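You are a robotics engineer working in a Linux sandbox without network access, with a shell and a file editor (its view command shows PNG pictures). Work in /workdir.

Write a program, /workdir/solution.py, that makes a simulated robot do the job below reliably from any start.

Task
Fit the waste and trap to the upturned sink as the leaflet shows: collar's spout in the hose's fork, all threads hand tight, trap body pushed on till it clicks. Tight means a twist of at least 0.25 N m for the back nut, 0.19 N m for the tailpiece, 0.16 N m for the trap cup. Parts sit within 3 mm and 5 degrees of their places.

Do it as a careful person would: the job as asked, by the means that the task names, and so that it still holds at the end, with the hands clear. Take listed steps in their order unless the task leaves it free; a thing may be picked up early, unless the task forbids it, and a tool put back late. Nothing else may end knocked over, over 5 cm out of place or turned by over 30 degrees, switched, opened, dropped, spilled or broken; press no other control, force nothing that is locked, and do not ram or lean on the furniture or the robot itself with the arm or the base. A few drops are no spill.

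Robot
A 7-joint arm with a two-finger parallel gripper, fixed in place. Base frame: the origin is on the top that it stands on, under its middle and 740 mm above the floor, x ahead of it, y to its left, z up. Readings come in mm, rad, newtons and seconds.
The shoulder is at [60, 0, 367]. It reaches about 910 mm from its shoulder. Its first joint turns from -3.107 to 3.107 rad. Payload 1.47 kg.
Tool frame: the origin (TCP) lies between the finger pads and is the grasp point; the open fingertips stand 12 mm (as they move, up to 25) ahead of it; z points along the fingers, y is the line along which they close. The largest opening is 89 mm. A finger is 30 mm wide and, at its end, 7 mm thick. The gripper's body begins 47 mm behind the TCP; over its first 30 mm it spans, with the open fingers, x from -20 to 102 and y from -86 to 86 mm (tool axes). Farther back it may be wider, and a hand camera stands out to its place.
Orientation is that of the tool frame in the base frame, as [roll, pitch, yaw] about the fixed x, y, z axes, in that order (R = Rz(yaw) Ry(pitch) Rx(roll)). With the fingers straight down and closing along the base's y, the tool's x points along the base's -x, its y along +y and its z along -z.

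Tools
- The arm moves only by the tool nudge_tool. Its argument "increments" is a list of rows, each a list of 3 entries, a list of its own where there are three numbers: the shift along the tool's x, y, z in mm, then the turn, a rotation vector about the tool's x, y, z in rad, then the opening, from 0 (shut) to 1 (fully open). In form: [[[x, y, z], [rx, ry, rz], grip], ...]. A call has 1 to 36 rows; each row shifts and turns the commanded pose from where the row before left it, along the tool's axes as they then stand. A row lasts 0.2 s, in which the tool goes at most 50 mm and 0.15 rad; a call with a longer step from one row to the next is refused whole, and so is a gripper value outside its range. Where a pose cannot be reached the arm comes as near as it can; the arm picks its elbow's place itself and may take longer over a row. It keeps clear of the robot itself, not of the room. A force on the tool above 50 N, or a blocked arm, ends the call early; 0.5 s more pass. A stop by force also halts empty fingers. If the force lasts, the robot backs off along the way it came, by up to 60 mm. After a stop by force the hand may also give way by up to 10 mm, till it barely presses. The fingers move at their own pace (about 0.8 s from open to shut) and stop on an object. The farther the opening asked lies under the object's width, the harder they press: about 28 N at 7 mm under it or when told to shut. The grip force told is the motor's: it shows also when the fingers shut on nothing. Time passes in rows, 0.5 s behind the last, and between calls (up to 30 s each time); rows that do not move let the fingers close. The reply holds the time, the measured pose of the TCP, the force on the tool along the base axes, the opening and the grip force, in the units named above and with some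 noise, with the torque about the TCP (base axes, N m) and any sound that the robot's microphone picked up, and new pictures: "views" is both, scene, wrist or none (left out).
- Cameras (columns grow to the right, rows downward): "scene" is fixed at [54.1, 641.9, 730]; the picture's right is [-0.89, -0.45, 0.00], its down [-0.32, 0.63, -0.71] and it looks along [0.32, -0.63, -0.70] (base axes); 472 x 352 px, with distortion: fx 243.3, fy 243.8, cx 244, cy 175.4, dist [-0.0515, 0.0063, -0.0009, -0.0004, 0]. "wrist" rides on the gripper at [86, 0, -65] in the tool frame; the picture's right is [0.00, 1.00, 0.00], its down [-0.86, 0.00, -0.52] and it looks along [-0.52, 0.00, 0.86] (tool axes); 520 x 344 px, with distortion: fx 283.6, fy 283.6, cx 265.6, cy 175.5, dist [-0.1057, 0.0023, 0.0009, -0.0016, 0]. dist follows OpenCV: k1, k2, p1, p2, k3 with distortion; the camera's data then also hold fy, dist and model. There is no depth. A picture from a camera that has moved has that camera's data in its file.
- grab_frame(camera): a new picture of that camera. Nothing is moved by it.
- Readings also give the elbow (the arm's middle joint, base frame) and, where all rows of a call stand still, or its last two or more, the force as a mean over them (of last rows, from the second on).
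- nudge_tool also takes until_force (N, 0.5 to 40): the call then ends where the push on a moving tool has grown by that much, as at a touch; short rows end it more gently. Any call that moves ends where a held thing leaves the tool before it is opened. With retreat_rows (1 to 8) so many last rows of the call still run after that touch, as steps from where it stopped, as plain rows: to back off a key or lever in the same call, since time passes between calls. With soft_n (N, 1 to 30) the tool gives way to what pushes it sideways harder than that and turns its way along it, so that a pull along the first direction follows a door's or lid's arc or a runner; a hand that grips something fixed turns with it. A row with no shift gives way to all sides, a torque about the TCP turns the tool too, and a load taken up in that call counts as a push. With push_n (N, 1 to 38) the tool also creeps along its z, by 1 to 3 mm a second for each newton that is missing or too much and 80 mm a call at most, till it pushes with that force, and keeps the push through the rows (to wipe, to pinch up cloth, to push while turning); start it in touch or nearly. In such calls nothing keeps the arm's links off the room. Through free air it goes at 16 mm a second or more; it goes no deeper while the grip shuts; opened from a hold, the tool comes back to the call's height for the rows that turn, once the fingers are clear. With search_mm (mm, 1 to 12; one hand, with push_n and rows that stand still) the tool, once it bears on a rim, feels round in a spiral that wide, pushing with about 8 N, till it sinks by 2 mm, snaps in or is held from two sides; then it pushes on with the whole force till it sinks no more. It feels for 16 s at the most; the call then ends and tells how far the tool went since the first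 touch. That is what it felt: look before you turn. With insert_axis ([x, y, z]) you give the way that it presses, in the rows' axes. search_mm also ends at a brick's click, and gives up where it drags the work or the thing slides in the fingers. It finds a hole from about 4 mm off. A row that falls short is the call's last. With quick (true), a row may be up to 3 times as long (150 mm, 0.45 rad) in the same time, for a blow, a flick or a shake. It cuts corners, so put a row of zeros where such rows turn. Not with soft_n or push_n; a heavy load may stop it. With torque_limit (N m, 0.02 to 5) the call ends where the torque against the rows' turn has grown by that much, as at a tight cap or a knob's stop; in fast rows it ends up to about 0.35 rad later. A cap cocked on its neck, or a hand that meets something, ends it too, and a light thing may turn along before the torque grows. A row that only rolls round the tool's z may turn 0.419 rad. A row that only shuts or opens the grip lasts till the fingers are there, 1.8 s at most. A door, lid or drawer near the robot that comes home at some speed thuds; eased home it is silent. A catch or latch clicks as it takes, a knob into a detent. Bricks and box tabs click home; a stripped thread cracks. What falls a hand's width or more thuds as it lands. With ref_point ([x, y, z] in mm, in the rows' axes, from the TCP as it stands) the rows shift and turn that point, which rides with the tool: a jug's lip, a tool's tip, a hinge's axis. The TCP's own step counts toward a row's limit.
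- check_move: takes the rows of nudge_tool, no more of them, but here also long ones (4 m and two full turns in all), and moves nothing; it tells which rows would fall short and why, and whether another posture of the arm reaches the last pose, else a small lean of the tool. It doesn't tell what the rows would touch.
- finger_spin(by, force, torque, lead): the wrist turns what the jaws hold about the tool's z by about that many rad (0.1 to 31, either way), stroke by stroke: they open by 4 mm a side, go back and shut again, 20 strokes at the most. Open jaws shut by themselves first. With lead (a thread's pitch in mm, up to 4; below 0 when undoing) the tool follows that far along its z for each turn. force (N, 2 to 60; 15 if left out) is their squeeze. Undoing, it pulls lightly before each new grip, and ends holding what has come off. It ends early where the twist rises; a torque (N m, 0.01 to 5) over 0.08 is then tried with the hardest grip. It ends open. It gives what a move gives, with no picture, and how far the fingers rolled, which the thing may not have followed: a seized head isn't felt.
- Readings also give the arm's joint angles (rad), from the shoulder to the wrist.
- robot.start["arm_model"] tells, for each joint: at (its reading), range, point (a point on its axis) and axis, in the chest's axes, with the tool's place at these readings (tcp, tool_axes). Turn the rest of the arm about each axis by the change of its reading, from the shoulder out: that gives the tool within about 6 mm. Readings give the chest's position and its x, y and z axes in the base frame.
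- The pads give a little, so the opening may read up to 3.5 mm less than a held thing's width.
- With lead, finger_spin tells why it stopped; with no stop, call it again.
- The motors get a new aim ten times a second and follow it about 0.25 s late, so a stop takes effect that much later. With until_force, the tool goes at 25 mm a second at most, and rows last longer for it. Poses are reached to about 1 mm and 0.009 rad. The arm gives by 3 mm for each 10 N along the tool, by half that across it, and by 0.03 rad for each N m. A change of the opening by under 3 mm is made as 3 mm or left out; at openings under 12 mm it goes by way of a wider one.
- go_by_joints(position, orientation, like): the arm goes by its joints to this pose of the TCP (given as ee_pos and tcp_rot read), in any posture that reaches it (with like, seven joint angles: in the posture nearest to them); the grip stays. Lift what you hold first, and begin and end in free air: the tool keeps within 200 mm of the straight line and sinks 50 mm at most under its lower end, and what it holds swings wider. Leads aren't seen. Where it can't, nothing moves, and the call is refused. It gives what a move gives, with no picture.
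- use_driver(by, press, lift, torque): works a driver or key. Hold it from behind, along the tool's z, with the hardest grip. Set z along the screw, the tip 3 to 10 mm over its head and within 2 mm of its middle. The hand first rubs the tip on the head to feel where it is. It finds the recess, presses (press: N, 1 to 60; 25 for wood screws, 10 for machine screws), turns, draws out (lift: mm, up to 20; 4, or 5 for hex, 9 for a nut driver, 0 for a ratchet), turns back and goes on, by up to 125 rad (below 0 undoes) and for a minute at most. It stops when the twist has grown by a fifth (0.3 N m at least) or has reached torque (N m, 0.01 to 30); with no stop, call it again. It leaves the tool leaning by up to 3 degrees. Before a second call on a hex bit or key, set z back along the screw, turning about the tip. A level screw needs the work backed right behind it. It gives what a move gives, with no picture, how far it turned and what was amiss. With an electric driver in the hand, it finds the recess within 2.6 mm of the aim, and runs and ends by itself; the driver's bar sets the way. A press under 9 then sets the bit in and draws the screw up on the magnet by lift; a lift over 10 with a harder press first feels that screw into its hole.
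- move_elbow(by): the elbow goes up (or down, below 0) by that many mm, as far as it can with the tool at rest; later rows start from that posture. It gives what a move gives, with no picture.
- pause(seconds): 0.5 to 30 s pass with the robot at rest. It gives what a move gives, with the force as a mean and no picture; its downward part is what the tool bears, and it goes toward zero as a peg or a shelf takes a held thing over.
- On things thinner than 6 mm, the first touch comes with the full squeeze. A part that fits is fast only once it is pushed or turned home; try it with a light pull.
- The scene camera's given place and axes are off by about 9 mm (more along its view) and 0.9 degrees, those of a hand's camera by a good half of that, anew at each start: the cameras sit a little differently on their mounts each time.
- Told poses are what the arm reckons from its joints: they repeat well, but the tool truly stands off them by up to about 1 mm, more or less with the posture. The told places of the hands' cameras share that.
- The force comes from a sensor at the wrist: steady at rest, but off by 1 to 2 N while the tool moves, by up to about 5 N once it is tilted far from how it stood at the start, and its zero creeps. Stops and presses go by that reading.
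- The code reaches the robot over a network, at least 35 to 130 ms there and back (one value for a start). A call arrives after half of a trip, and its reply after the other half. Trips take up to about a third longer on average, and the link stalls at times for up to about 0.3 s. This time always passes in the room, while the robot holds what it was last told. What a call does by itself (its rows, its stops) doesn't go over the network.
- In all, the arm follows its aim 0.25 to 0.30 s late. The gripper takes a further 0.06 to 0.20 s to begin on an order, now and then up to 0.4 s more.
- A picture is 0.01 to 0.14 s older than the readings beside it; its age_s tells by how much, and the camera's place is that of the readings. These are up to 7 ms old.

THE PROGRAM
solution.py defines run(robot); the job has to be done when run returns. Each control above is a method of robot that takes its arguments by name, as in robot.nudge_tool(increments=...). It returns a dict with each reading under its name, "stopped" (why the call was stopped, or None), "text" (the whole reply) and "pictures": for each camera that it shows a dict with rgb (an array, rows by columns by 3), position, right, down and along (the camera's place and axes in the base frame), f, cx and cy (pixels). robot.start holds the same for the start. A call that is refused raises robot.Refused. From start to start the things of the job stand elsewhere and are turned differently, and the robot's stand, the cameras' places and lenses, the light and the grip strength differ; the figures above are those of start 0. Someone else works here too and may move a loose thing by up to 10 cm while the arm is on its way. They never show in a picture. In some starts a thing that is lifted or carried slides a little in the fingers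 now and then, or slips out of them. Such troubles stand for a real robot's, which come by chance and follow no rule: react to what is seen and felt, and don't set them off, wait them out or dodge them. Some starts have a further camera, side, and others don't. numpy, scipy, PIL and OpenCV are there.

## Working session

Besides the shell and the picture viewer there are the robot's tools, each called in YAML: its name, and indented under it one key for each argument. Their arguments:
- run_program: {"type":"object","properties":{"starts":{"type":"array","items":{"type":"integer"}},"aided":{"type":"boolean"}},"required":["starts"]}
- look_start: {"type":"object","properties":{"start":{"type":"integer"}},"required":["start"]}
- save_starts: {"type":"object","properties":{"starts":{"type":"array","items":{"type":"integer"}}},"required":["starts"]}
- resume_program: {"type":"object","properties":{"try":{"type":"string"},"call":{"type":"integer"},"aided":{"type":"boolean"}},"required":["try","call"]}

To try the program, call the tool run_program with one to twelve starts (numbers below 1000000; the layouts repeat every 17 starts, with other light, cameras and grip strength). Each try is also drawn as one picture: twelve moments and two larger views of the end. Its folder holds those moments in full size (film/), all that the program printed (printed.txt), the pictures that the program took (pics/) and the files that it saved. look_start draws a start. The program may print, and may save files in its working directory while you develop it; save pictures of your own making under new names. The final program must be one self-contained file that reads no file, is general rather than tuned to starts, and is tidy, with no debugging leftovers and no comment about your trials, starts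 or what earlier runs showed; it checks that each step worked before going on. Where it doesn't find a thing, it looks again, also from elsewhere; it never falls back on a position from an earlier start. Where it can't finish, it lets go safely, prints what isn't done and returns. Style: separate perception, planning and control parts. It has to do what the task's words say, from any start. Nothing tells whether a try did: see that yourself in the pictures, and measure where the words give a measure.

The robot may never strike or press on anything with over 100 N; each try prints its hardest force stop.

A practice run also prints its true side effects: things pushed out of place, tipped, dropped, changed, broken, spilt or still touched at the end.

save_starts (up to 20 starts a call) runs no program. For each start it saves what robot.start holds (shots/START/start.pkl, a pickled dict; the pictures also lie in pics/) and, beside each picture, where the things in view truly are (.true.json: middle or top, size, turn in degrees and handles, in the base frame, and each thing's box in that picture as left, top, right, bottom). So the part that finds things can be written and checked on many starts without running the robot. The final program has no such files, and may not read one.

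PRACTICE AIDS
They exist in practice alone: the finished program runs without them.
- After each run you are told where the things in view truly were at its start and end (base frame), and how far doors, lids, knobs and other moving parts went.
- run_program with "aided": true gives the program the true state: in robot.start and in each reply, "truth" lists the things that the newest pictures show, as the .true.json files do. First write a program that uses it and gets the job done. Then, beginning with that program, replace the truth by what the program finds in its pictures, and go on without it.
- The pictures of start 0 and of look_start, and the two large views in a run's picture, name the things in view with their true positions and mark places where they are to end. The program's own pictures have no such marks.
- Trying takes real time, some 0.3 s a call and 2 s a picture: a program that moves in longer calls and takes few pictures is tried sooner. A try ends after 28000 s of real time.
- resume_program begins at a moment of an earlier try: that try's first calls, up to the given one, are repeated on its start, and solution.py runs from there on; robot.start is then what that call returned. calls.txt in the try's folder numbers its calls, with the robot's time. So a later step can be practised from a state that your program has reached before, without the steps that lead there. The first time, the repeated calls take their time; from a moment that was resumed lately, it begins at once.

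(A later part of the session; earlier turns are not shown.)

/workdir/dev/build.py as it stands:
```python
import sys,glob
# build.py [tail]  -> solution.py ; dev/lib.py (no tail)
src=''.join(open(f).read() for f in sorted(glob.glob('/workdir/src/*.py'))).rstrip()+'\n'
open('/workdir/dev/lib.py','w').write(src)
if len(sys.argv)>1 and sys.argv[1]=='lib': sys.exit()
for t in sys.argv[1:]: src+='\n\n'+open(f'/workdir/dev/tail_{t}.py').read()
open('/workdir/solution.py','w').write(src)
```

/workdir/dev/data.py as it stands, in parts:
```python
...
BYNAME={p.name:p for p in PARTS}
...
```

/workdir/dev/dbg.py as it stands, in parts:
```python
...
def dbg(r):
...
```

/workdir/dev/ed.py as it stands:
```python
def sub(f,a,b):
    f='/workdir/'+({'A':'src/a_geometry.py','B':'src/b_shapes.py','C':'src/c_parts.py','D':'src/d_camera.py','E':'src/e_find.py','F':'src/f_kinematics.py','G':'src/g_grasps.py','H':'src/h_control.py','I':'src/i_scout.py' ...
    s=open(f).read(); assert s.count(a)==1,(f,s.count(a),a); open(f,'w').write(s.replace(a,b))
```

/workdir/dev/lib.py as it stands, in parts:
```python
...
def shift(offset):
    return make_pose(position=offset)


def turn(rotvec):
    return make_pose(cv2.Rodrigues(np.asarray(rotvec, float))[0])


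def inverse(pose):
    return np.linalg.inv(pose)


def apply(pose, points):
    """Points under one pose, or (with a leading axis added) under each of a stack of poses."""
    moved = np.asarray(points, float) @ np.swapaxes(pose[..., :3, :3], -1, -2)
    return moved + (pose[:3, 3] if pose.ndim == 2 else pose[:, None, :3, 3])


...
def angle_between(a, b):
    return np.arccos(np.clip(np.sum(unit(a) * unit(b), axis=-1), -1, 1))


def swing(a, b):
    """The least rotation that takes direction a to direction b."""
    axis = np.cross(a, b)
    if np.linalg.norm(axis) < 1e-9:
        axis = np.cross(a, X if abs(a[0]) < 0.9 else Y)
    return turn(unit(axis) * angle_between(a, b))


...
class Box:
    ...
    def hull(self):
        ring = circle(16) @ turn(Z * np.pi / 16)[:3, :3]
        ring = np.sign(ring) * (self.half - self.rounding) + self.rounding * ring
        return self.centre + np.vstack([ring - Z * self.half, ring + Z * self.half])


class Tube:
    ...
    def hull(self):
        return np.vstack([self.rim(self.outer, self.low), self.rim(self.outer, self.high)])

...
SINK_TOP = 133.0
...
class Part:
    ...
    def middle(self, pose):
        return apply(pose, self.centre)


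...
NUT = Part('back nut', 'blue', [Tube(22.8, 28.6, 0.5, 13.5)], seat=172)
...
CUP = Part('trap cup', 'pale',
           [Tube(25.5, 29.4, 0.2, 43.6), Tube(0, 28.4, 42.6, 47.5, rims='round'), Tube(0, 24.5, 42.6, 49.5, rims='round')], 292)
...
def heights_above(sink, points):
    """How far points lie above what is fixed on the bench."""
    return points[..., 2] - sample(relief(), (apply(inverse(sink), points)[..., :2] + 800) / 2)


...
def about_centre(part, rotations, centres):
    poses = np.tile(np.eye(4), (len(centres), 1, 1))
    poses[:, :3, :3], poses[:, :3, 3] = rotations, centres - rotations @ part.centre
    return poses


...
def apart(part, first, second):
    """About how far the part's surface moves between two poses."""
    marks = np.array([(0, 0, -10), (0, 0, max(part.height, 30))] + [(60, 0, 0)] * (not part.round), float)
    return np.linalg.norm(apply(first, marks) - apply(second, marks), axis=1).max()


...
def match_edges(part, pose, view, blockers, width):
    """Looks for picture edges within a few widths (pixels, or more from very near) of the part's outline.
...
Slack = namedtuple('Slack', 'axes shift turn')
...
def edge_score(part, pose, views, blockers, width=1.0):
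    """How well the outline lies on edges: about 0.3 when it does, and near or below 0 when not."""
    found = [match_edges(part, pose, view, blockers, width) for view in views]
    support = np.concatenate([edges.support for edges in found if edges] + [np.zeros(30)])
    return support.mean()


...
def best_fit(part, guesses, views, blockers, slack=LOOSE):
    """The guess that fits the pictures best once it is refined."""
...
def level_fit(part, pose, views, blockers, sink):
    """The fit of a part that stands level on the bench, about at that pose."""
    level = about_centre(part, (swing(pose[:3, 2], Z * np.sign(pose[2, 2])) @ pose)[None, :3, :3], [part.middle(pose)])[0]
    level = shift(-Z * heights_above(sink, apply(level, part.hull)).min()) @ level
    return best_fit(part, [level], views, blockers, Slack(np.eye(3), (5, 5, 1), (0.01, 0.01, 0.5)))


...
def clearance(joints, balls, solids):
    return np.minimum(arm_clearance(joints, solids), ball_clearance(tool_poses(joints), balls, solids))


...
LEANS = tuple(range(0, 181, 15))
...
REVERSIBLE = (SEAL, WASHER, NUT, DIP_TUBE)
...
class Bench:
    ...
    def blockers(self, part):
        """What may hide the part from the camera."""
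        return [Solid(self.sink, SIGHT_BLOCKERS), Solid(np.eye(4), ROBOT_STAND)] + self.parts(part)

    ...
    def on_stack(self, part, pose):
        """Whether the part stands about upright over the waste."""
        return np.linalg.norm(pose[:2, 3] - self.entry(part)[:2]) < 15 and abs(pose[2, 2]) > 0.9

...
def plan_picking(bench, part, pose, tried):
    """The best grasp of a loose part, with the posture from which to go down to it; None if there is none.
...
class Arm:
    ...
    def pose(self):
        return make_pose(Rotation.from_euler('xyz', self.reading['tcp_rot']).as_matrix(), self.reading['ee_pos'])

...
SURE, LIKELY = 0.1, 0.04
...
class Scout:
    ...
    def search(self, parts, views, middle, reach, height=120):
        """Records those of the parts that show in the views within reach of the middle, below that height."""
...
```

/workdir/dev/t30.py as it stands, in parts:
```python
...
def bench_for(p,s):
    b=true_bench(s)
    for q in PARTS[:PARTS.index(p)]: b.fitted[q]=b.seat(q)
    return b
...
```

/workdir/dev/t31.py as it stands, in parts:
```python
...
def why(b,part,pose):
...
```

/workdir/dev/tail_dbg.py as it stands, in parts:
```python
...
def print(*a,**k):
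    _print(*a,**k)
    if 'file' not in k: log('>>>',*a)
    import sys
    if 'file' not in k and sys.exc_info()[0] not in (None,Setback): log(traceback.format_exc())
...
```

```bash
cd /workdir && grep -v "  twist" runs/039_start19/log.txt | awk '/dip tube: fitted/{f=1} f' | cut -c1-185 | head -90
```

```text
 1549 >>> dip tube: fitted
 1560   115:examine trap cup -0.28 err [-24.8 -32.4  12. ] tilt 16.3/0 true [593.0, 334.0, 26.0] moved [-3.1 -0.9  3. ] [ 0.4  6.5 -1.7]
 1560   116:examine+ trap cup 0.22 err [-0.7  1.  -0. ] tilt 5.6/0 true [593.0, 334.0, 26.0] (7 guesses, 0.8s)
 1567   117:examine trap cup 0.16 err [ 0.   0.1 -0.8] tilt 0.5/0 true [593.0, 334.0, 26.0] moved [ 0.8 -0.9 -0.8] [-4.9 -3.7  0.2]
 1567 PICK #804 trap cup final True w 57.5 gc 0.0 lean 0 tilt 1 cost 0.0 [ 0.6  0.8 -0.   1.5 -0.   0.8  1.8] 2.1s
 1576   118:recheck trap cup 0.30 err [-0.1  0.2 -0.6] tilt 0.1/0 true [593.0, 334.0, 26.0] moved [-0.1  0.1  0.2] [ 0.4  0.3 -0. ]
 1582    #810 nudge_tool {'until_force': 5} [592.6 334.2  40.4] F [0.6, -0.6, 0.3] T [0.08, 0.08, -0.02] w 67.9 
 1585    #812 nudge_tool {'until_force': 12} [592.2 333.8  65.6] F [0.6, -1.0, 0.1] T [0.16, 0.08, -0.01] w 58.3 
 1587   119:in_hand trap cup 0.21 err [-0.5 -0.2  0. ] tilt 0.5/0 true [593.0, 334.0, 116.0] moved [ 0.3  0.3 -0.4] [-0.4 -0.5 -0.1]
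 1587 PLACE #814 (None, array([-0.2, -0.4, -0. ,  2.2, -0. ,  1.3, -2.5]), np.float64(0.0))
 1603    #822 nudge_tool {} [430.1 -23.7 379.3] F [0.4, -0.9, 0.3] T [0.13, 0.07, -0.01] w 67.6 heard: thud, thud
 1603 DROP trap cup [ 27.2  18.7 379.3]
 1604 >>> trap cup: let go for a test
 1609    #826 nudge_tool {'until_force': 12} [430.3 -23.8 408.8] F [0.1, -1.2, 0.5] T [0.19, 0.02, -0.01] w 68.4 
 1621   120:survey_sink+ trap cup 0.25 err [0.2 0.7 5.7] tilt 1.6/180 true [203.0, 26.0, 26.0] (8 guesses, 0.8s)
 1635   121:examine trap cup 0.36 err [0.1 0.7 5.9] tilt 0.5/180 true [203.0, 26.0, 26.0] moved [-0.1  0.   0.2] [-0.9 -0.9 -0.2]
 1635 PICK #843 trap cup final False w 57.5 gc 4.6 lean 30 tilt 30 cost 6.2 [ 0.6 -0.1  0.   2.9 -0.3  0.8 -0.2] 2.5s
 1642   122:recheck trap cup 0.17 err [-0.1 -0.3  3.8] tilt 2.6/180 true [203.0, 26.0, 26.0] moved [-0.3 -1.  -2.1] [ 1.8 -1.  -0. ]
 1648    #849 nudge_tool {'until_force': 5} [204.9  28.3  44.4] F [0.4, -0.4, 0.5] T [0.08, 0.03, -0.01] w 68.4 
 1652    #851 nudge_tool {'until_force': 12} [205.4  29.2  69.3] F [0.3, -0.9, -0.3] T [0.11, 0.03, -0.03] w 57.1 
 1654   123:in_hand trap cup 0.15 err [-2.2 -2.7  3.4] tilt 5.2/180 true [204.0, 26.0, 115.0] moved [-2.   0.   2.4] [-0.1  2.6  1.5]
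 1654   124:in_hand trap cup 0.14 err [-2.2 -3.6  2.5] tilt 7.0/180 true [204.0, 26.0, 115.0] (39 guesses, 2.1s)
 1654 PLACE #853 ((-108, 0, 133.0), array([-0.6,  0.1,  0. ,  2.3,  0.2,  1.3,  0.3]), np.float64(1.1))
 1678   125:in_hand trap cup 0.14 err [-1.5  2.6  3.8] tilt 0.8/175 true [350.0, -136.0, 194.0] moved [ 0.4 -0.3 -0.5] [ 0.   0.6 -0.3]
 1678   126:in_hand trap cup 0.14 err [-1.5  2.6  3.8] tilt 0.8/175 true [350.0, -136.0, 194.0] (39 guesses, 2.3s)
 1686    #868 nudge_tool {'until_force': 4} [ 351.7 -139.3  178. ] F [0.2, -0.7, 1.2] T [0.04, 0.0, -0.03] w 57.1 stopped in row 13: TOUCH
 1689    #870 nudge_tool {'until_force': 12} [ 359.1 -153.   203.6] F [0.4, -0.8, 0.3] T [0.05, 0.03, -0.02] w 67.9 
 1698   127:examine trap cup 0.25 err [-0.1  1.9  3.2] tilt 0.3/174 true [349.0, -135.0, 160.0] moved [ 0.5 -0.4  0. ] [ 0.2  0.2 -0.4]
 1698   128:level_fit trap cup 0.25 err [-0.1  1.8  2.4] tilt 0.1/174 true [349.0, -135.0, 160.0] moved [ 0.4 -0.4  4.7] [ 0.1  0.  -0.7]
 1698 PICK #876 trap cup final True w 57.5 gc 0.0 lean 0 tilt 0 cost 0.1 [-0.4 -0.4 -0.   2.7  0.   0.9  1.9] 2.1s
 1711   129:recheck trap cup 0.19 err [-0.1  1.8  2.7] tilt 1.1/174 true [349.0, -135.0, 160.0] moved [-0.   0.   0.4] [-0.8  0.8  0. ]
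 1716    #884 nudge_tool {'until_force': 5} [ 348.6 -132.5  178.1] F [0.3, -0.6, 0.1] T [0.09, 0.05, -0.01] w 67.9 
 1720    #886 nudge_tool {'until_force': 12} [ 348.5 -133.2  203.6] F [0.3, -0.9, -0.1] T [0.12, 0.03, -0.01] w 58.9 
 1722   130:in_hand trap cup 0.20 err [1.  1.3 1.7] tilt 2.4/180 true [348.0, -133.0, 248.0] moved [-1.6  0.6  3.5] [ 1.3  1.  -0.6]
 1722 PLACE #888 (None, array([-0.2, -0.4,  0. ,  2.3,  0. ,  1.2, -2.5]), np.float64(0.0))
 1739   131:in_hand trap cup 0.20 err [ 1.  -0.7  3.6] tilt 1.5/178 true [423.0, -55.0, 362.0] moved [ 0.3  0.1 -1.5] [ 1.   0.6 -0.7]
 1741 >>> trap cup: the tool did not get where it was sent (None)
 1744    #899 nudge_tool {'until_force': 12} [421.4 -55.3 388. ] F [0.2, -0.8, 0.1] T [0.1, 0.03, 0.0] w 58.9 
 1747    #901 nudge_tool {'until_force': 12} [420.1 -55.2 418. ] F [0.3, -0.3, -0.1] T [0.03, 0.03, -0.02] w 68.7 
 1756   132:inspect trap cup 0.10 err [-0.  -0.6  9. ] tilt 1.5/180 true [423.0, -54.0, 355.0] moved [-0.7  1.  -6.6] [1.1 0.7 0.1]
 1756 PICK #906 trap cup final True w 57.5 gc 0.0 lean 0 tilt 1 cost 0.0 [-0.2 -0.4  0.   2.   0.   1.5  0.1] 1.9s
 1763   133:recheck trap cup 0.20 err [ 0.3 -0.1  7.6] tilt 0.3/180 true [423.0, -54.0, 355.0] moved [ 0.3  0.5 -1.4] [-1.5 -0.4  0. ]
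 1768    #912 nudge_tool {'until_force': 5} [423.2 -53.7 378.2] F [0.3, -0.7, 0.4] T [0.1, 0.04, -0.01] w 68.7 
 1772    #914 nudge_tool {'until_force': 12} [423.3 -53.9 403.4] F [0.6, -0.5, 0.1] T [0.07, 0.08, -0.01] w 58.9 
 1774   134:in_hand trap cup 0.20 err [-1.4  0.1  3.3] tilt 1.6/179 true [423.0, -54.0, 446.0] moved [-0.8  0.2  4. ] [-0.1  1.8  0.2]
 1774 PLACE #916 (None, array([-0.1, -0.4, -0. ,  2.3, -0. ,  1.2, -2.5]), np.float64(0.0))
 1783   135:in_hand trap cup 0.20 err [-0.1  0.1  4.1] tilt 0.6/178 true [424.0, -56.0, 360.0] moved [ 0.3 -0.1 -0.2] [-0.4  0.1  0.2]
 1785 >>> trap cup: the tool did not get where it was sent (None)
 1788    #924 nudge_tool {'until_force': 12} [422.5 -55.  389.5] F [1.0, -0.7, -0.1] T [0.09, 0.14, -0.01] w 58.9 
 1791    #926 nudge_tool {'until_force': 12} [422.3 -54.  418.8] F [0.6, -0.6, 0.2] T [0.09, 0.09, -0.01] w 68.7 
 1800   136:inspect trap cup 0.12 err [-0.4 -0.7  9.1] tilt 1.2/180 true [421.0, -54.0, 355.0] moved [-2.5  1.3 -6.2] [ 1.4 -0.1 -0.1]
 1800 PICK #931 trap cup final True w 57.5 gc 0.0 lean 0 tilt 1 cost 0.0 [-0.2 -0.4  0.   2.   0.   1.5 -2.5] 1.8s
 1810   137:recheck trap cup 0.22 err [-1.2  1.   7.3] tilt 2.3/180 true [421.0, -54.0, 355.0] moved [-0.8  1.7 -1.8] [ 1.1  0.1 -0. ]
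 1816    #938 nudge_tool {'until_force': 5} [420.1 -53.1 377.4] F [0.6, -0.3, 0.5] T [0.04, 0.07, -0.01] w 68.7 
 1820    #940 nudge_tool {'until_force': 12} [419.7 -53.4 403.2] F [0.5, -0.6, 0.0] T [0.07, 0.07, -0.02] w 59.2 
 1822   138:in_hand trap cup 0.20 err [ 0.7 -0.5  4.3] tilt 2.2/180 true [420.0, -54.0, 445.0] moved [-2.6 -0.3  3.2] [ 0.5 -0.  -0. ]
 1822 PLACE #942 (None, array([-0.2, -0.4,  0. ,  2.3,  0. ,  1.3, -2.5]), np.float64(0.0))
 1825   139:in_hand trap cup 0.20 err [ 1.1 -1.2  3.4] tilt 0.7/178 true [424.0, -55.0, 360.0] moved [-0.4 -0.1  0.3] [-0.3  0.3  0. ]
 1827 >>> trap cup: the tool did not get where it was sent (None)
 1832    #949 nudge_tool {'until_force': 12} [421.2 -53.3 394.7] F [0.6, -0.3, -0.1] T [0.03, 0.08, -0.02] w 68.7 
 1841   140:inspect trap cup 0.20 err [-0.1 -0.1  5.2] tilt 0.6/180 true [425.0, -56.0, 355.0] moved [-1.   1.   1.9] [0.8 1.  0. ]
 1841 PICK #954 trap cup final True w 57.5 gc 0.0 lean 0 tilt 1 cost 0.1 [-0.2 -0.4  0.   2.   0.   1.5 -1.7] 1.9s
 1850   141:recheck trap cup 0.25 err [-0.3 -0.   5. ] tilt 1.3/180 true [425.0, -56.0, 355.0] moved [-0.2  0.  -0.2] [ 0.5  0.4 -0. ]
 1856    #961 nudge_tool {'until_force': 5} [425.1 -56.3 375. ] F [0.6, -0.3, 0.1] T [0.03, 0.08, -0.01] w 68.7 
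 1859    #963 nudge_tool {'until_force': 12} [425.2 -56.7 400.8] F [0.6, -0.4, -0.3] T [0.05, 0.08, -0.02] w 57.1 
 1861   142:in_hand trap cup 0.21 err [-0.1 -1.1  4.5] tilt 1.5/180 true [425.0, -56.0, 445.0] moved [-0.5  0.2  0.7] [-0.6  1.   0.3]
 1861 PLACE #965 (None, array([-0.1, -0.4, -0. ,  2.3, -0. ,  1.2, -2.5]), np.float64(0.0))
 1866   143:in_hand trap cup 0.19 err [0.8 0.1 4.3] tilt 1.0/179 true [423.0, -56.0, 360.0] moved [-0.1 -0.  -0.1] [-0.3  0.9  0.2]
 1868 >>> trap cup: the tool did not get where it was sent (None)
 1870    #972 nudge_tool {'until_force': 12} [423.9 -55.3 385.9] F [1.0, -0.6, -0.5] T [0.07, 0.14, -0.03] w 56.8 
 1874    #974 nudge_tool {'until_force': 12} [423.4 -54.4 416.4] F [1.1, -0.2, 0.1] T [0.01, 0.15, -0.01] w 67.9 
 1883   144:inspect trap cup 0.23 err [ 0.5 -0.5  5.8] tilt 0.4/180 true [423.0, -55.0, 355.0] moved [-1.2  0.7 -9.1] [ 0.1  0.7 -0. ]
 1883 PICK #979 trap cup final True w 57.5 gc 0.0 lean 0 tilt 0 cost 0.3 [-0.1 -0.4 -0.   2.  -0.   1.5 -0.7] 1.7s
 1890   145:recheck trap cup 0.21 err [ 0.6 -0.3  5.2] tilt 0.2/180 true [423.0, -55.0, 355.0] moved [ 0.1  0.2 -0.6] [ 0.3 -0.6  0. ]
 1896    #985 nudge_tool {'until_force': 5} [424.2 -55.7 376.4] F [0.8, -0.4, 0.0] T [0.05, 0.11, -0.02] w 67.9 
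 1899    #987 nudge_tool {'until_force': 12} [423.4 -55.5 401.7] F [0.7, -0.4, 0.1] T [0.05, 0.09, -0.02] w 58.9 
 1902   146:in_hand trap cup 0.19 err [ 0.  -0.3  4.5] tilt 1.6/180 true [423.0, -55.0, 445.0] moved [-1.   0.2  1.3] [ 0.5  1.3 -0.3]
 1902 PLACE #989 (None, array([-0.1, -0.4, -0. ,  2.3, -0. ,  1.2, -2.5]), np.float64(0.0))
 1909   147:in_hand trap cup 0.21 err [ 0.4 -0.3  3.8] tilt 0.8/179 true [424.0, -56.0, 360.0] moved [-0.3 -0.1  0.2] [-0.5  0.7  0.4]
 1910 >>> trap cup: the tool did not get where it was sent (None)
 1913    #997 nudge_tool {'until_force': 12} [422.7 -54.8 387.4] F [0.8, -0.5, -0.1] T [0.07, 0.11, -0.02] w 58.0 
 1917    #999 nudge_tool {'until_force': 12} [422.1 -54.  417.5] F [0.7, -0.5, 0.3] T [0.07, 0.09, -0.02] w 67.9 
 1926   148:inspect trap cup 0.06 err [ 0.6 -1.6 11.1] tilt 2.0/180 true [422.0, -53.0, 355.0] moved [-1.6  1.6 -4.4] [-0.8 -1.9  0.1]
 1926   149:inspect trap cup 0.10 err [  0.9  -1.9 -36.8] tilt 6.6/180 true [422.0, -53.0, 355.0] (7 guesses, 1.1s)
 1937    #1009 nudge_tool {'until_force': 5} [424.3 -55.1 335.5] F [0.5, -0.2, 0.8] T [0.03, 0.1, 0.0] w 68.7 stopped in row 17: TOUCH
 1980    #1010 finger_spin {'by': 12, 'force': 15, 'torque': 0.12, 'lead': 3.0} [423.  -55.9 335.6] F [0.5, -0.3, 0.1] T [0.04, 0.06, -0.01] w 84.4 fingers rolled: 12.008|strokes: 5
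 2031    #1011 finger_spin {'by': 12, 'force': 15, 'torque': 0.12, 'lead': 3.0} [422.7 -55.6 335.7] F [0.6, -0.5, 0.0] T [0.06, 0.09, 0.0] w 84.4 fingers rolled: 12.008|strokes: 5
 2082    #1012 finger_spin {'by': 12, 'force': 15, 'torque': 0.12, 'lead': 3.0} [422.6 -55.2 337.1] F [0.8, -0.2, 0.1] T [0.01, 0.1, 0.0] w 83.5 fingers rolled: 12.008|strokes: 6
 2134    #1013 finger_spin {'by': 12, 'force': 15, 'torque': 0.12, 'lead': 3.0} [423.4 -55.4 338.9] F [0.4, -0.4, -0.1] T [0.06, 0.06, 0.0] w 82.1 fingers rolled: 12.008|strokes: 6
 2175    #1014 finger_spin {'by': 12, 'force': 15, 'torque': 0.12, 'lead': 3.0} [424.3 -55.8 342.3] F [0.4, -0.5, -0.1] T [0.06, 0.04, 0.01] w 78.3 fingers rolled: 12.008|strokes: 5
```

```bash
cd /workdir && grep -v "  twist" runs/039_start19/log.txt | awk '/dip tube: fitted/{f=1} f' | cut -c1-200 | tail -n +91 | head -32; grep -E "DROP" runs/039_*/log.txt | cut -c1-120; grep -v "  twist" runs/039_start13/log.txt | awk '/DROP back nut/{f=1} f' | cut -c1-185 | head -8; cd dev; OMP_NUM_THREADS=1 python3 dbg.py 039_start19 fits 121 127 140 150 151 152
```

```text
 2269    #1118 nudge_tool {} [424.  -55.6 339.5] F [0.5, -0.5, -0.4] T [0.05, 0.07, 0.0] w 67.9 heard: thud
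 2272 >>> trap cup: the fingers hold 43 mm, not 58
 2277    #1125 nudge_tool {'until_force': 12} [424.5 -55.8 370.4] F [0.5, -0.3, -0.4] T [0.03, 0.06, -0.02] w 53.9 
 2286   150:inspect trap cup 0.02 err [-93.6   2.  158.3] tilt 2.6/180 true [518.0, -59.0, 158.0] moved [ 0.1 -1.  -0.6] [ 2.5 -0.2  0. ]
 2286   151:inspect trap cup 0.03 err [-93.7   1.8 157.8] tilt 4.1/180 true [518.0, -59.0, 158.0] (7 guesses, 0.6s)
 2293   152:examine trap cup 0.02 err [-92.2   3.5 162.1] tilt 4.1/180 true [518.0, -59.0, 158.0] moved [1.5 0.5 3.3] [-0.1  4.1  0.1]
 2293   153:level_fit trap cup 0.09 err [-91.9   3.2   4.6] tilt 0.1/180 true [518.0, -59.0, 158.0] moved [ 1.8  0.2 -0.1] [ 0.1  0.1 -0.2]
 2295    #1135 go_by_joints {} [443.5 -58.  314.8] F [-1.8, 1.2, 6.9] T [0.17, 0.23, 0.01] w 51.3 stopped: the force on the tool passed its limit at 56 N (the readings are from after the stop); the co
 2295 >>> trap cup: the arm was stopped on its way (the force on the tool passed its limit at 56 N (the readings are from after the stop); the commanded pose is now the measured one)
 2300    #1138 nudge_tool {'until_force': 12} [441.5 -58.8 340.4] F [0.7, -0.3, -0.8] T [0.03, 0.09, -0.01] w 62.9 
 2310   154:inspect trap cup 0.15 err [-92.7   4.6   6.1] tilt 1.6/180 true [518.0, -59.0, 158.0] moved [-0.8  1.4  1.6] [-1.   1.2  0. ]
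 2312    #1144 go_by_joints {} [432.9 -53.9 311. ] F [-4.7, 0.0, 11.1] T [-0.14, 0.64, -0.11] w 64.1 stopped: the force on the tool passed its limit at 63 N (the readings are from after the stop); the
 2312 >>> trap cup: the arm was stopped on its way (the force on the tool passed its limit at 63 N (the readings are from after the stop); the commanded pose is now the measured one)
 2317    #1147 nudge_tool {'until_force': 12} [432.6 -54.2 338.8] F [0.8, -0.2, -0.3] T [0.01, 0.12, 0.0] w 74.8 
 2326   155:inspect trap cup 0.19 err [-93.4   3.7   7.3] tilt 3.6/180 true [518.0, -59.0, 158.0] moved [-0.7 -0.9  1.1] [-1.8  1.   0.3]
 2329    #1153 go_by_joints {} [432.  -57.9 282.8] F [-4.3, 0.0, 5.6] T [0.05, 0.22, 0.26] w 75.1 stopped: the force on the tool passed its limit at 66 N (the readings are from after the stop); the co
 2329 >>> trap cup: the arm was stopped on its way (the force on the tool passed its limit at 66 N (the readings are from after the stop); the commanded pose is now the measured one)
 2334    #1156 nudge_tool {'until_force': 12} [432.3 -57.7 313.4] F [0.8, -0.5, -0.3] T [0.06, 0.11, -0.01] w 86.1 
 2343   156:inspect trap cup 0.22 err [-93.6   3.7   9.1] tilt 4.1/180 true [518.0, -59.0, 158.0] moved [-0.2 -0.   1.8] [-0.5  0.2  0.1]
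 2346    #1162 go_by_joints {} [442.8 -58.  294.3] F [1.1, -1.0, -0.3] T [0.09, 0.14, 0.01] w 86.4 stopped: the force on the tool passed its limit at 55 N (the readings are from after the stop); the c
 2346 >>> trap cup: the arm was stopped on its way (the force on the tool passed its limit at 55 N (the readings are from after the stop); the commanded pose is now the measured one)
 2351    #1165 nudge_tool {'until_force': 12} [441.5 -60.  326. ] F [0.8, -0.6, -0.4] T [0.07, 0.09, 0.01] w 88.7 
 2360   157:inspect trap cup 0.21 err [-93.6   3.5   9.4] tilt 3.6/180 true [518.0, -59.0, 158.0] moved [ 0.  -0.2  0.3] [ 0.3 -0.6  0.3]
 2363    #1171 go_by_joints {} [433.9 -59.  283.3] F [-0.1, 0.1, 4.4] T [0.04, 0.17, -0.01] w 88.7 stopped: the force on the tool passed its limit at 74 N (the readings are from after the stop); the c
 2363 >>> trap cup: the arm was stopped on its way (the force on the tool passed its limit at 74 N (the readings are from after the stop); the commanded pose is now the measured one)
 2367    #1174 nudge_tool {'until_force': 12} [433.4 -58.8 312.1] F [0.7, -0.5, -0.5] T [0.05, 0.09, -0.01] w 88.7 
 2376   158:inspect trap cup 0.22 err [-93.4   3.6   8.5] tilt 4.3/180 true [518.0, -59.0, 158.0] moved [ 0.2  0.1 -0.9] [-0.5  0.5 -0.1]
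 2378    #1180 go_by_joints {} [447.7 -56.5 291.6] F [0.4, -0.8, 0.7] T [0.05, 0.04, -0.01] w 88.7 stopped: the force on the tool passed its limit at 63 N (the readings are from after the stop); the c
 2378 >>> trap cup: the arm was stopped on its way (the force on the tool passed its limit at 63 N (the readings are from after the stop); the commanded pose is now the measured one)
 2382    #1183 nudge_tool {'until_force': 12} [445.5 -58.3 322.9] F [1.1, -0.9, -0.5] T [0.13, 0.15, 0.01] w 88.7 
 2384 >>> not done: trap cup
runs/039_start12/log.txt:  131 DROP waste seal [-25.4  11.1 243.3]
runs/039_start12/log.txt:  233 DROP overflow collar [-138.7  -31.1  237.5]
runs/039_start12/log.txt:  380 DROP fibre washer [-93.1 -35.6 235. ]
runs/039_start12/log.txt:  488 DROP back nut [-22.3   4.7 242.8]
runs/039_start12/log.txt:  774 DROP tailpiece [-64.2   4.9 272.6]
runs/039_start13/log.txt:  256 DROP overflow collar [-316.   -87.1  218.5]
runs/039_start13/log.txt:  394 DROP fibre washer [-82.  -35.8 235.2]
runs/039_start13/log.txt:  524 DROP back nut [-190.9  -15.1  228.5]
runs/039_start19/log.txt:  136 DROP waste seal [-177.2  -19.3  238.9]
runs/039_start19/log.txt:  288 DROP overflow collar [-65.4  -7.7 240.3]
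runs/039_start19/log.txt:  403 DROP fibre washer [-203.9  -76.5  230.9]
runs/039_start19/log.txt:  519 DROP back nut [-25.1   6.1 240.9]
runs/039_start19/log.txt:  810 DROP tailpiece [-248.1  -29.7  268.8]
runs/039_start19/log.txt: 1115 DROP trap body [ 18.2   2.1 385.9]
runs/039_start19/log.txt: 1363 DROP dip tube [170.1  92.4 371.3]
runs/039_start19/log.txt: 1603 DROP trap cup [ 27.2  18.7 379.3]
runs/039_start3/log.txt:  346 DROP overflow collar [-90.4 -16.1 237. ]
runs/039_start3/log.txt:  463 DROP fibre washer [-287.3  -85.9  222.8]
runs/039_start3/log.txt:  718 DROP back nut [-25.4 -11.2 275.8]
runs/039_start3/log.txt: 1183 DROP tailpiece [-375.4   54.4  254. ]
  524 DROP back nut [-190.9  -15.1  228.5]
  525 >>> back nut: let go for a test
  529    #276 nudge_tool {'until_force': 12} [357.   19.9 257.7] F [-0.8, 0.3, -0.1] T [-0.05, -0.12, -0.01] w 67.2 
  546   42:survey+ back nut 0.25 err [ 1.9  1.1 -0.6] tilt 89.8/90 true [379.0, -22.0, 28.0] (8 guesses, 2.3s)
  557   43:examine back nut 0.26 err [1.4 0.6 1. ] tilt 89.6/90 true [379.0, -22.0, 28.0] moved [-0.5 -0.5  1.6] [ 0.1 -0.3  0.2]
  557 PICK #291 back nut None None 0.3s
  557 >>> back nut: the hand cannot get at it
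  562    #294 nudge_tool {'until_force': 12} [375.8 -71.  178.8] F [-0.5, 0.3, 0.1] T [-0.04, -0.08, -0.05] w 78.0 
```

View /workdir/v/a.png

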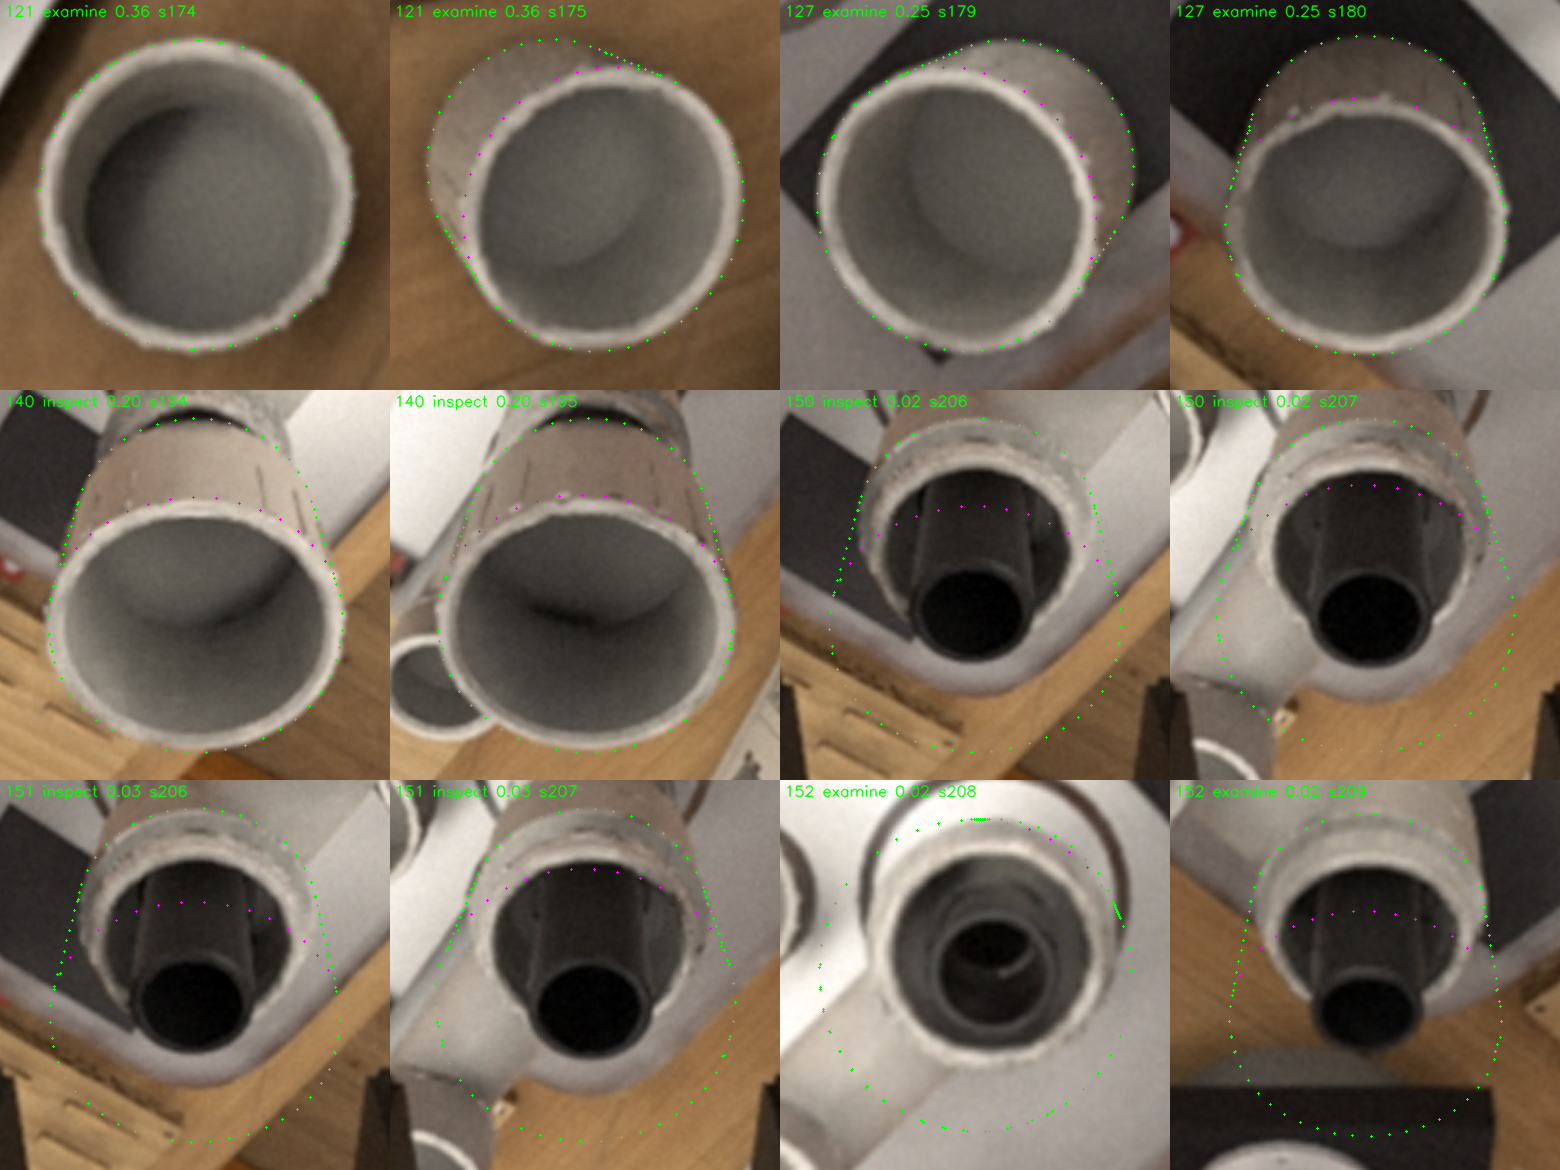

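```bash
cd /workdir/dev && cat > t37.py <<'EOF'
from dbg import *
def total(p,pose,V,bl):
    E=[match_edges(p,pose,v,bl,1.0) for v in V]; return sum(e.support.sum() for e in E if e)
for d in sorted(glob.glob('/workdir/runs/03[5-9]*/dbg.pkl')):
    r=d.split('/')[3]; D=dbg(r)
    for i,f in enumerate(D['fits']):
        if f['part']!='trap cup' or f['who'] not in ('examine',) or f['score']<.1: continue
        f,p,V,bl=D['fit'](i); T=[t for v in V for t in v.truth or [] if t['name']==p.name][-1]
        flip=f['pose']@shift(p.centre)@turn(X*np.pi)@shift(-p.centre); s=best_fit(p,[flip],V,bl)
        print(r,i,'tilt',T['tilt'],'mean %.2f %.2f'%(f['score'],s.score),'sum %.0f %.0f'%(total(p,f['pose'],V,bl),total(p,s.pose,V,bl)),flush=True)
EOF
OMP_NUM_THREADS=1 python3 t37.py; grep -h finger_spin ../runs/038_start1[36]/log.txt | cut -c1-250 | sed 's/{.*}//' 
```

```text
035_start0 49 tilt 0 mean 0.44 0.24 sum 78 57
035_start3 54 tilt 0 mean 0.38 0.18 sum 75 49
035_start5 64 tilt 0 mean 0.40 0.20 sum 71 49
035_start6 56 tilt 0 mean 0.43 0.25 sum 89 63
035_start6 60 tilt 0 mean 0.42 0.24 sum 73 57
037_start2 59 tilt 21 mean 0.35 0.19 sum 67 56
037_start2 64 tilt 0 mean 0.26 0.13 sum 54 37
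037_start7 53 tilt 0 mean 0.42 0.25 sum 76 62
037_start8 52 tilt 21 mean 0.41 0.23 sum 84 66
037_start8 56 tilt 0 mean 0.29 0.16 sum 51 37
037_start9 49 tilt 0 mean 0.36 0.21 sum 64 50
038_start11 44 tilt 0 mean 0.28 0.16 sum 53 44
038_start13 56 tilt 0 mean 0.35 0.17 sum 62 42
038_start13 60 tilt 0 mean 0.38 0.23 sum 79 62
038_start14 58 tilt 0 mean 0.40 0.25 sum 73 61
038_start14 62 tilt 0 mean 0.25 0.14 sum 46 38
038_start15 54 tilt 23 mean 0.35 0.17 sum 72 48
038_start15 59 tilt 0 mean 0.23 0.12 sum 47 31
038_start16 52 tilt 0 mean 0.37 0.20 sum 68 50
039_start19 117 tilt 0 mean 0.16 0.06 sum 37 20
039_start19 121 tilt 180 mean 0.36 0.32 sum 64 77
  410    #182 finger_spin  [339.9 211.  200.3] F [-0.4, 0.6, 0.1] T [-0.09, -0.06, -0.01] w 69.6 fingers rolled: 12.008|strokes: 5
  456    #183 finger_spin  [340.6 210.7 196.1] F [-0.7, 0.5, 0.1] T [-0.07, -0.1, -0.01] w 69.6 fingers rolled: 7.941|strokes: 5|stopped: the twist at the wrist rose to the torque asked for
  643    #261 finger_spin  [340.  210.6 248.4] F [-0.8, 0.4, 0.3] T [-0.06, -0.11, -0.02] w 58.0 fingers rolled: 12.008|strokes: 5
  667    #262 finger_spin  [339.8 210.3 247.9] F [-0.8, 0.3, 0.2] T [-0.04, -0.12, -0.02] w 58.0 fingers rolled: 1.484|strokes: 3|stopped: the twist at the wrist rose to the torque asked for
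 1065    #471 finger_spin  [340.2 210.8 334.4] F [-1.1, 0.0, 0.3] T [0.02, -0.16, -0.01] w 72.4 fingers rolled: 12.008|strokes: 5
 1088    #472 finger_spin  [340.  210.7 333.9] F [-1.0, 0.0, 0.3] T [0.02, -0.15, 0.0] w 72.4 fingers rolled: 1.484|strokes: 3|stopped: the twist at the wrist rose to the torque asked for
  423    #206 finger_spin  [340.3 209.8 201.2] F [0.2, -0.1, -0.1] T [0.01, 0.02, 0.0] w 70.7 fingers rolled: 12.008|strokes: 5
  470    #207 finger_spin  [339.8 210.2 197.3] F [-0.1, 0.1, -0.1] T [-0.02, -0.02, 0.0] w 70.7 fingers rolled: 7.959|strokes: 5|stopped: the twist at the wrist rose to the torque asked for
  625    #290 finger_spin  [340.1 210.  249.8] F [0.0, 0.2, -0.3] T [-0.04, -0.01, 0.0] w 59.8 fingers rolled: 12.008|strokes: 5
  648    #291 finger_spin  [340.  209.8 249.3] F [0.0, 0.3, -0.5] T [-0.05, -0.01, 0.01] w 58.8 fingers rolled: 1.449|strokes: 3|stopped: the twist at the wrist rose to the torque asked for
  995    #459 finger_spin  [340.3 210.  334.3] F [0.0, 0.7, -0.1] T [-0.1, -0.01, 0.01] w 72.8 fingers rolled: 12.008|strokes: 5
 1018    #460 finger_spin  [340.3 210.  333.7] F [0.0, 0.5, -0.4] T [-0.08, -0.01, 0.01] w 72.4 fingers rolled: 1.484|strokes: 3|stopped: the twist at the wrist rose to the torque asked forTraceback (most recent call last):
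  File "/workdir/dev/t37.py", line 8, in <module>
    f,p,V,bl=D['fit'](i); T=[t for v in V for t in v.truth or [] if t['name']==p.name][-1]
                            ~~~~~~~~~~~~~~~~~~~~~~~~~~~~~~~~~~~~~~~~~~~~~~~~~~~~~~~~~~^^^^
IndexError: list index out of range
```

```bash
cd /workdir/dev && cat > e5.py <<'EOF'
from ed import sub
sub('C','''        self.height = self.hull[:, 2].max()
''','''        self.height = self.hull[:, 2].max()
        self.flip = shift(self.centre) @ turn(X * np.pi) @ shift(-self.centre)
''')
sub('G','''    flip = shift(part.centre) @ turn(X * np.pi) @ shift(-part.centre)
    options = [(option, grasp) for option in [pose] + [pose @ flip] * (part in REVERSIBLE)''','''    options = [(option, grasp) for option in [pose] + [pose @ part.flip] * (part in REVERSIBLE)''')
sub('E','''def edge_score(part, pose, views, blockers, width=1.0):
    """How well the outline lies on edges: about 0.3 when it does, and near or below 0 when not."""
    found = [match_edges(part, pose, view, blockers, width) for view in views]
    support = np.concatenate([edges.support for edges in found if edges] + [np.zeros(30)])
    return support.mean()
''','''def edge_support(part, pose, views, blockers, width=1.0):
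    """How well each point of the outline lies on an edge: on average about 0.3 when it fits, and 0 or less when not."""
    found = [match_edges(part, pose, view, blockers, width) for view in views]
    return np.concatenate([edges.support for edges in found if edges] + [np.zeros(30)])
''')
sub('E','''-edge_score(part, pair[0], views, blockers, 1.5))''','''-edge_support(part, pair[0], views, blockers, 1.5).mean())''')
sub('E','''edge_score(part, pose, views, blockers)) for''','''edge_support(part, pose, views, blockers).mean()) for''')
sub('E','''def level_fit(part, pose, views, blockers, sink):
    """The fit of a part that stands level on the bench, about at that pose."""
    level = about_centre(part, (swing(pose[:3, 2], Z * np.sign(pose[2, 2])) @ pose)[None, :3, :3], [part.middle(pose)])[0]
    level = shift(-Z * heights_above(sink, apply(level, part.hull)).min()) @ level
    return best_fit(part, [level], views, blockers, Slack(np.eye(3), (5, 5, 1), (0.01, 0.01, 0.5)))
''','''def on_sink_top(part, pose):
    """The pose in which the part stands level on the sink's top, if there is one near the given pose."""
    level = about_centre(part, (swing(pose[:3, 2], Z * np.sign(pose[2, 2])) @ pose)[None, :3, :3], [part.middle(pose)])[0]
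    level = shift(Z * (SINK_TOP - apply(level, part.hull)[:, 2].min())) @ level
    return level if apart(part, level, pose) < 12 else None


def right_way_up(part, pose, views, blockers):
    """The pose, or that with the part's ends swapped, whichever explains more edges."""
    swapped = best_fit(part, [pose @ part.flip], views, blockers).pose
    return max(pose, swapped, key=lambda option: edge_support(part, option, views, blockers).sum())
''')
sub('E','''LOOSE = Slack(np.eye(3), (15, 15, 15), (0.5, 0.5, 0.5))
''','''LOOSE = Slack(np.eye(3), (15, 15, 15), (0.5, 0.5, 0.5))
LEVEL = Slack(np.eye(3), (5, 5, 1), (0.01, 0.01, 0.5))
''')
sub('I','''        sighting, least = best_fit(part, [pose], views, bench.blockers(part)), SURE
        if part.middle(pose)[2] > SINK_TOP - 10:
            level = level_fit(part, pose, views, bench.blockers(part), bench.sink)
            sighting, least = level if level.score > sighting.score - 0.02 else sighting, LIKELY
        if sighting.score > least:
            bench.loose[part] = sighting.pose
            return True
        self.search([part], views, part.middle(pose), 150)
        return part in bench.loose and apart(part, bench.loose[part], pose) < 25
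''','''        blockers, level = bench.blockers(part), on_sink_top(part, pose)
        sighting, least = best_fit(part, [pose], views, blockers), SURE
        if level is not None and not bench.on_stack(part, level):
            standing = best_fit(part, [level], views, blockers, LEVEL)
            sighting, least = standing if standing.score > sighting.score - 0.02 else sighting, LIKELY
        if sighting.score > least:
            bench.loose[part] = sighting.pose
        else:
            self.search([part], views, part.middle(pose), 150)
        if part not in bench.loose or apart(part, bench.loose[part], pose) > 25:
            return False
        if part is CUP:
            bench.loose[part] = right_way_up(part, bench.loose[part], views, blockers)
        return True
''')
sub('F','''    ends = np.array([start, goal])
    wanted = min(20 if carrying else 30, clearance(ends, balls, solids).min() - 4)
''','''    ends = np.array([start, goal])
    start_gap, goal_gap = clearance(ends, balls, solids)
    if goal_gap < 0:
        return None
    wanted = np.clip(min(start_gap, goal_gap) - 4, 0, 20 if carrying else 30)
''')
sub('F','''        gap = clearance(np.vstack(lines), balls, solids).min()
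''','''        gaps = clearance(np.vstack(lines), balls, solids)
        getting_out = np.cumprod(gaps < 0)
        gap = np.min(gaps - getting_out * (start_gap - 4))
''')
sub('G','''(7, 2), LEANS[:4]), Hold''','''(7, 2), LEANS[:7]), Hold''')
sub('G','''(4, 1), LEANS[:4]), Hold''','''(4, 1), LEANS[:7]), Hold''')
sub('G','''(3.5, 2, 1), LEANS[:3]), Hold''','''(3.5, 2, 1), LEANS[:7]), Hold''')
EOF
python3 e5.py && python3 build.py lib && grep -n "edge_score" *.py | grep -v "^lib\|^e[0-9]" | cut -c1-60; cat > t38.py <<'EOF'
from dbg import *
from t31 import *
D=dbg('039_start13'); f=D['fits'][43]; b=bench_for(NUT,13); b.sink=f['sink']; b.loose={BYNAME[n]:p for n,p in f['others'].items() if BYNAME[n] not in b.fitted}; b.loose[NUT]=f['pose']
print((inverse(b.sink)@f['pose'])[:3,2:].T); t=time.time(); k=plan_picking(b,NUT,f['pose'],[]); print(time.time()-t,k and (k.cost,k.grasp.cost,np.degrees(angle_between(k.grasp.pose[:3,2],-Z))),why(b,NUT,f['pose']))
EOF
OMP_NUM_THREADS=1 python3 t38.py
```

```text
t19.py:20:            out.append(edge_score(p,pose,c['V'],c[
t25.py:26:        out.append(edge_score(p,pose,c['V'],c['B']
t27.py:14:        pose=v.tool@inverse(sc.in_hand(p,g).pose);
[[  -0.75    0.66   -0.01]
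 [-227.22  -42.46   29.07]]
0.8794760704040527 (np.float64(9.061354847822091), np.float64(5.6), np.float64(75.00000000003071)) n 536 free 3 reached 3 clear 3
```

```bash
cd /workdir; ls; wc -l src/*.py; ls dev; cat dev/build.py; cat dev/t20.py | head -80
```

```text
dev
pics
runs
shots
solution.py
src
start0
up.py
v
   73 src/a_geometry.py
  149 src/b_shapes.py
   73 src/c_parts.py
  187 src/d_camera.py
  297 src/e_find.py
  187 src/f_kinematics.py
  233 src/g_grasps.py
  148 src/h_control.py
  207 src/i_scout.py
  239 src/j_fitter.py
 1793 total
base0.py
build.py
close.py
corr35.npy
crash.py
data.py
dbg.py
e1.py
e2.py
e3.py
e4.py
e5.py
ed.py
exp_lib.py
fitdim.py
lib.py
m1.py
m2.py
m3.py
m4.py
m5.py
m6.py
m7.py
meas.py
pics.py
reg.py
setb.sh
sheet.py
t1.py
t10.py
t11.py
t12.py
t13.py
t14.py
t15.py
t16.py
t17.py
t18.py
t19.py
t2.py
t20.py
t21.py
t22.py
t23.py
t24.py
t25.py
t26.py
t27.py
t28.py
t29.py
t3.py
t30.py
t31.py
t32.py
t33.py
t34.py
t35.py
t36.py
t37.py
t38.py
t4.py
t5.py
t6.py
t7.py
t8.py
t9.py
tail_dbg.py
tail_drop.py
tail_survey.py
tail_x.py
import sys,glob
# build.py [tail]  -> solution.py ; dev/lib.py (no tail)
src=''.join(open(f).read() for f in sorted(glob.glob('/workdir/src/*.py'))).rstrip()+'\n'
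open('/workdir/dev/lib.py','w').write(src)
if len(sys.argv)>1 and sys.argv[1]=='lib': sys.exit()
for t in sys.argv[1:]: src+='\n\n'+open(f'/workdir/dev/tail_{t}.py').read()
open('/workdir/solution.py','w').write(src)
from t5 import *
P={}
for f in ('10','32'): P.update(pickle.load(open(f'/workdir/v/poses{f}.pkl','rb')))
for s in eval(sys.argv[1]):
    b=true_bench(s); b.loose={p:P[s,p.name] for p in PARTS}; row='%2d'%s
    if s==11: b.loose[TAILPIECE]=b.sink@shift((-258,-200,10))@turn(X*.38)
    for p in PARTS:
        t=time.time(); k=plan_picking(b,p,b.loose[p],[]); t=time.time()-t
        if k is None: row+='|   NONE       '
        else:
            tool=k.pose@k.grasp.pose; lean=np.degrees(angle_between(k.grasp.pose[:3,2],-Z))
            gap=ball_clearance(tool[None],hand_balls(opening_for(k.grasp.width)),b.solids(p))[0]
            row+='|%s%2.0f %2.0f %3.1f %2.0f'%(' ' if k.grasp.final else '*',lean,np.degrees(angle_between(tool[:3,2],-Z)),k.cost,gap)
        if t>5: row+='(%ds)'%t
        del b.loose[p]; b.fitted[p]=b.seat(p)
    print(row,flush=True)
```

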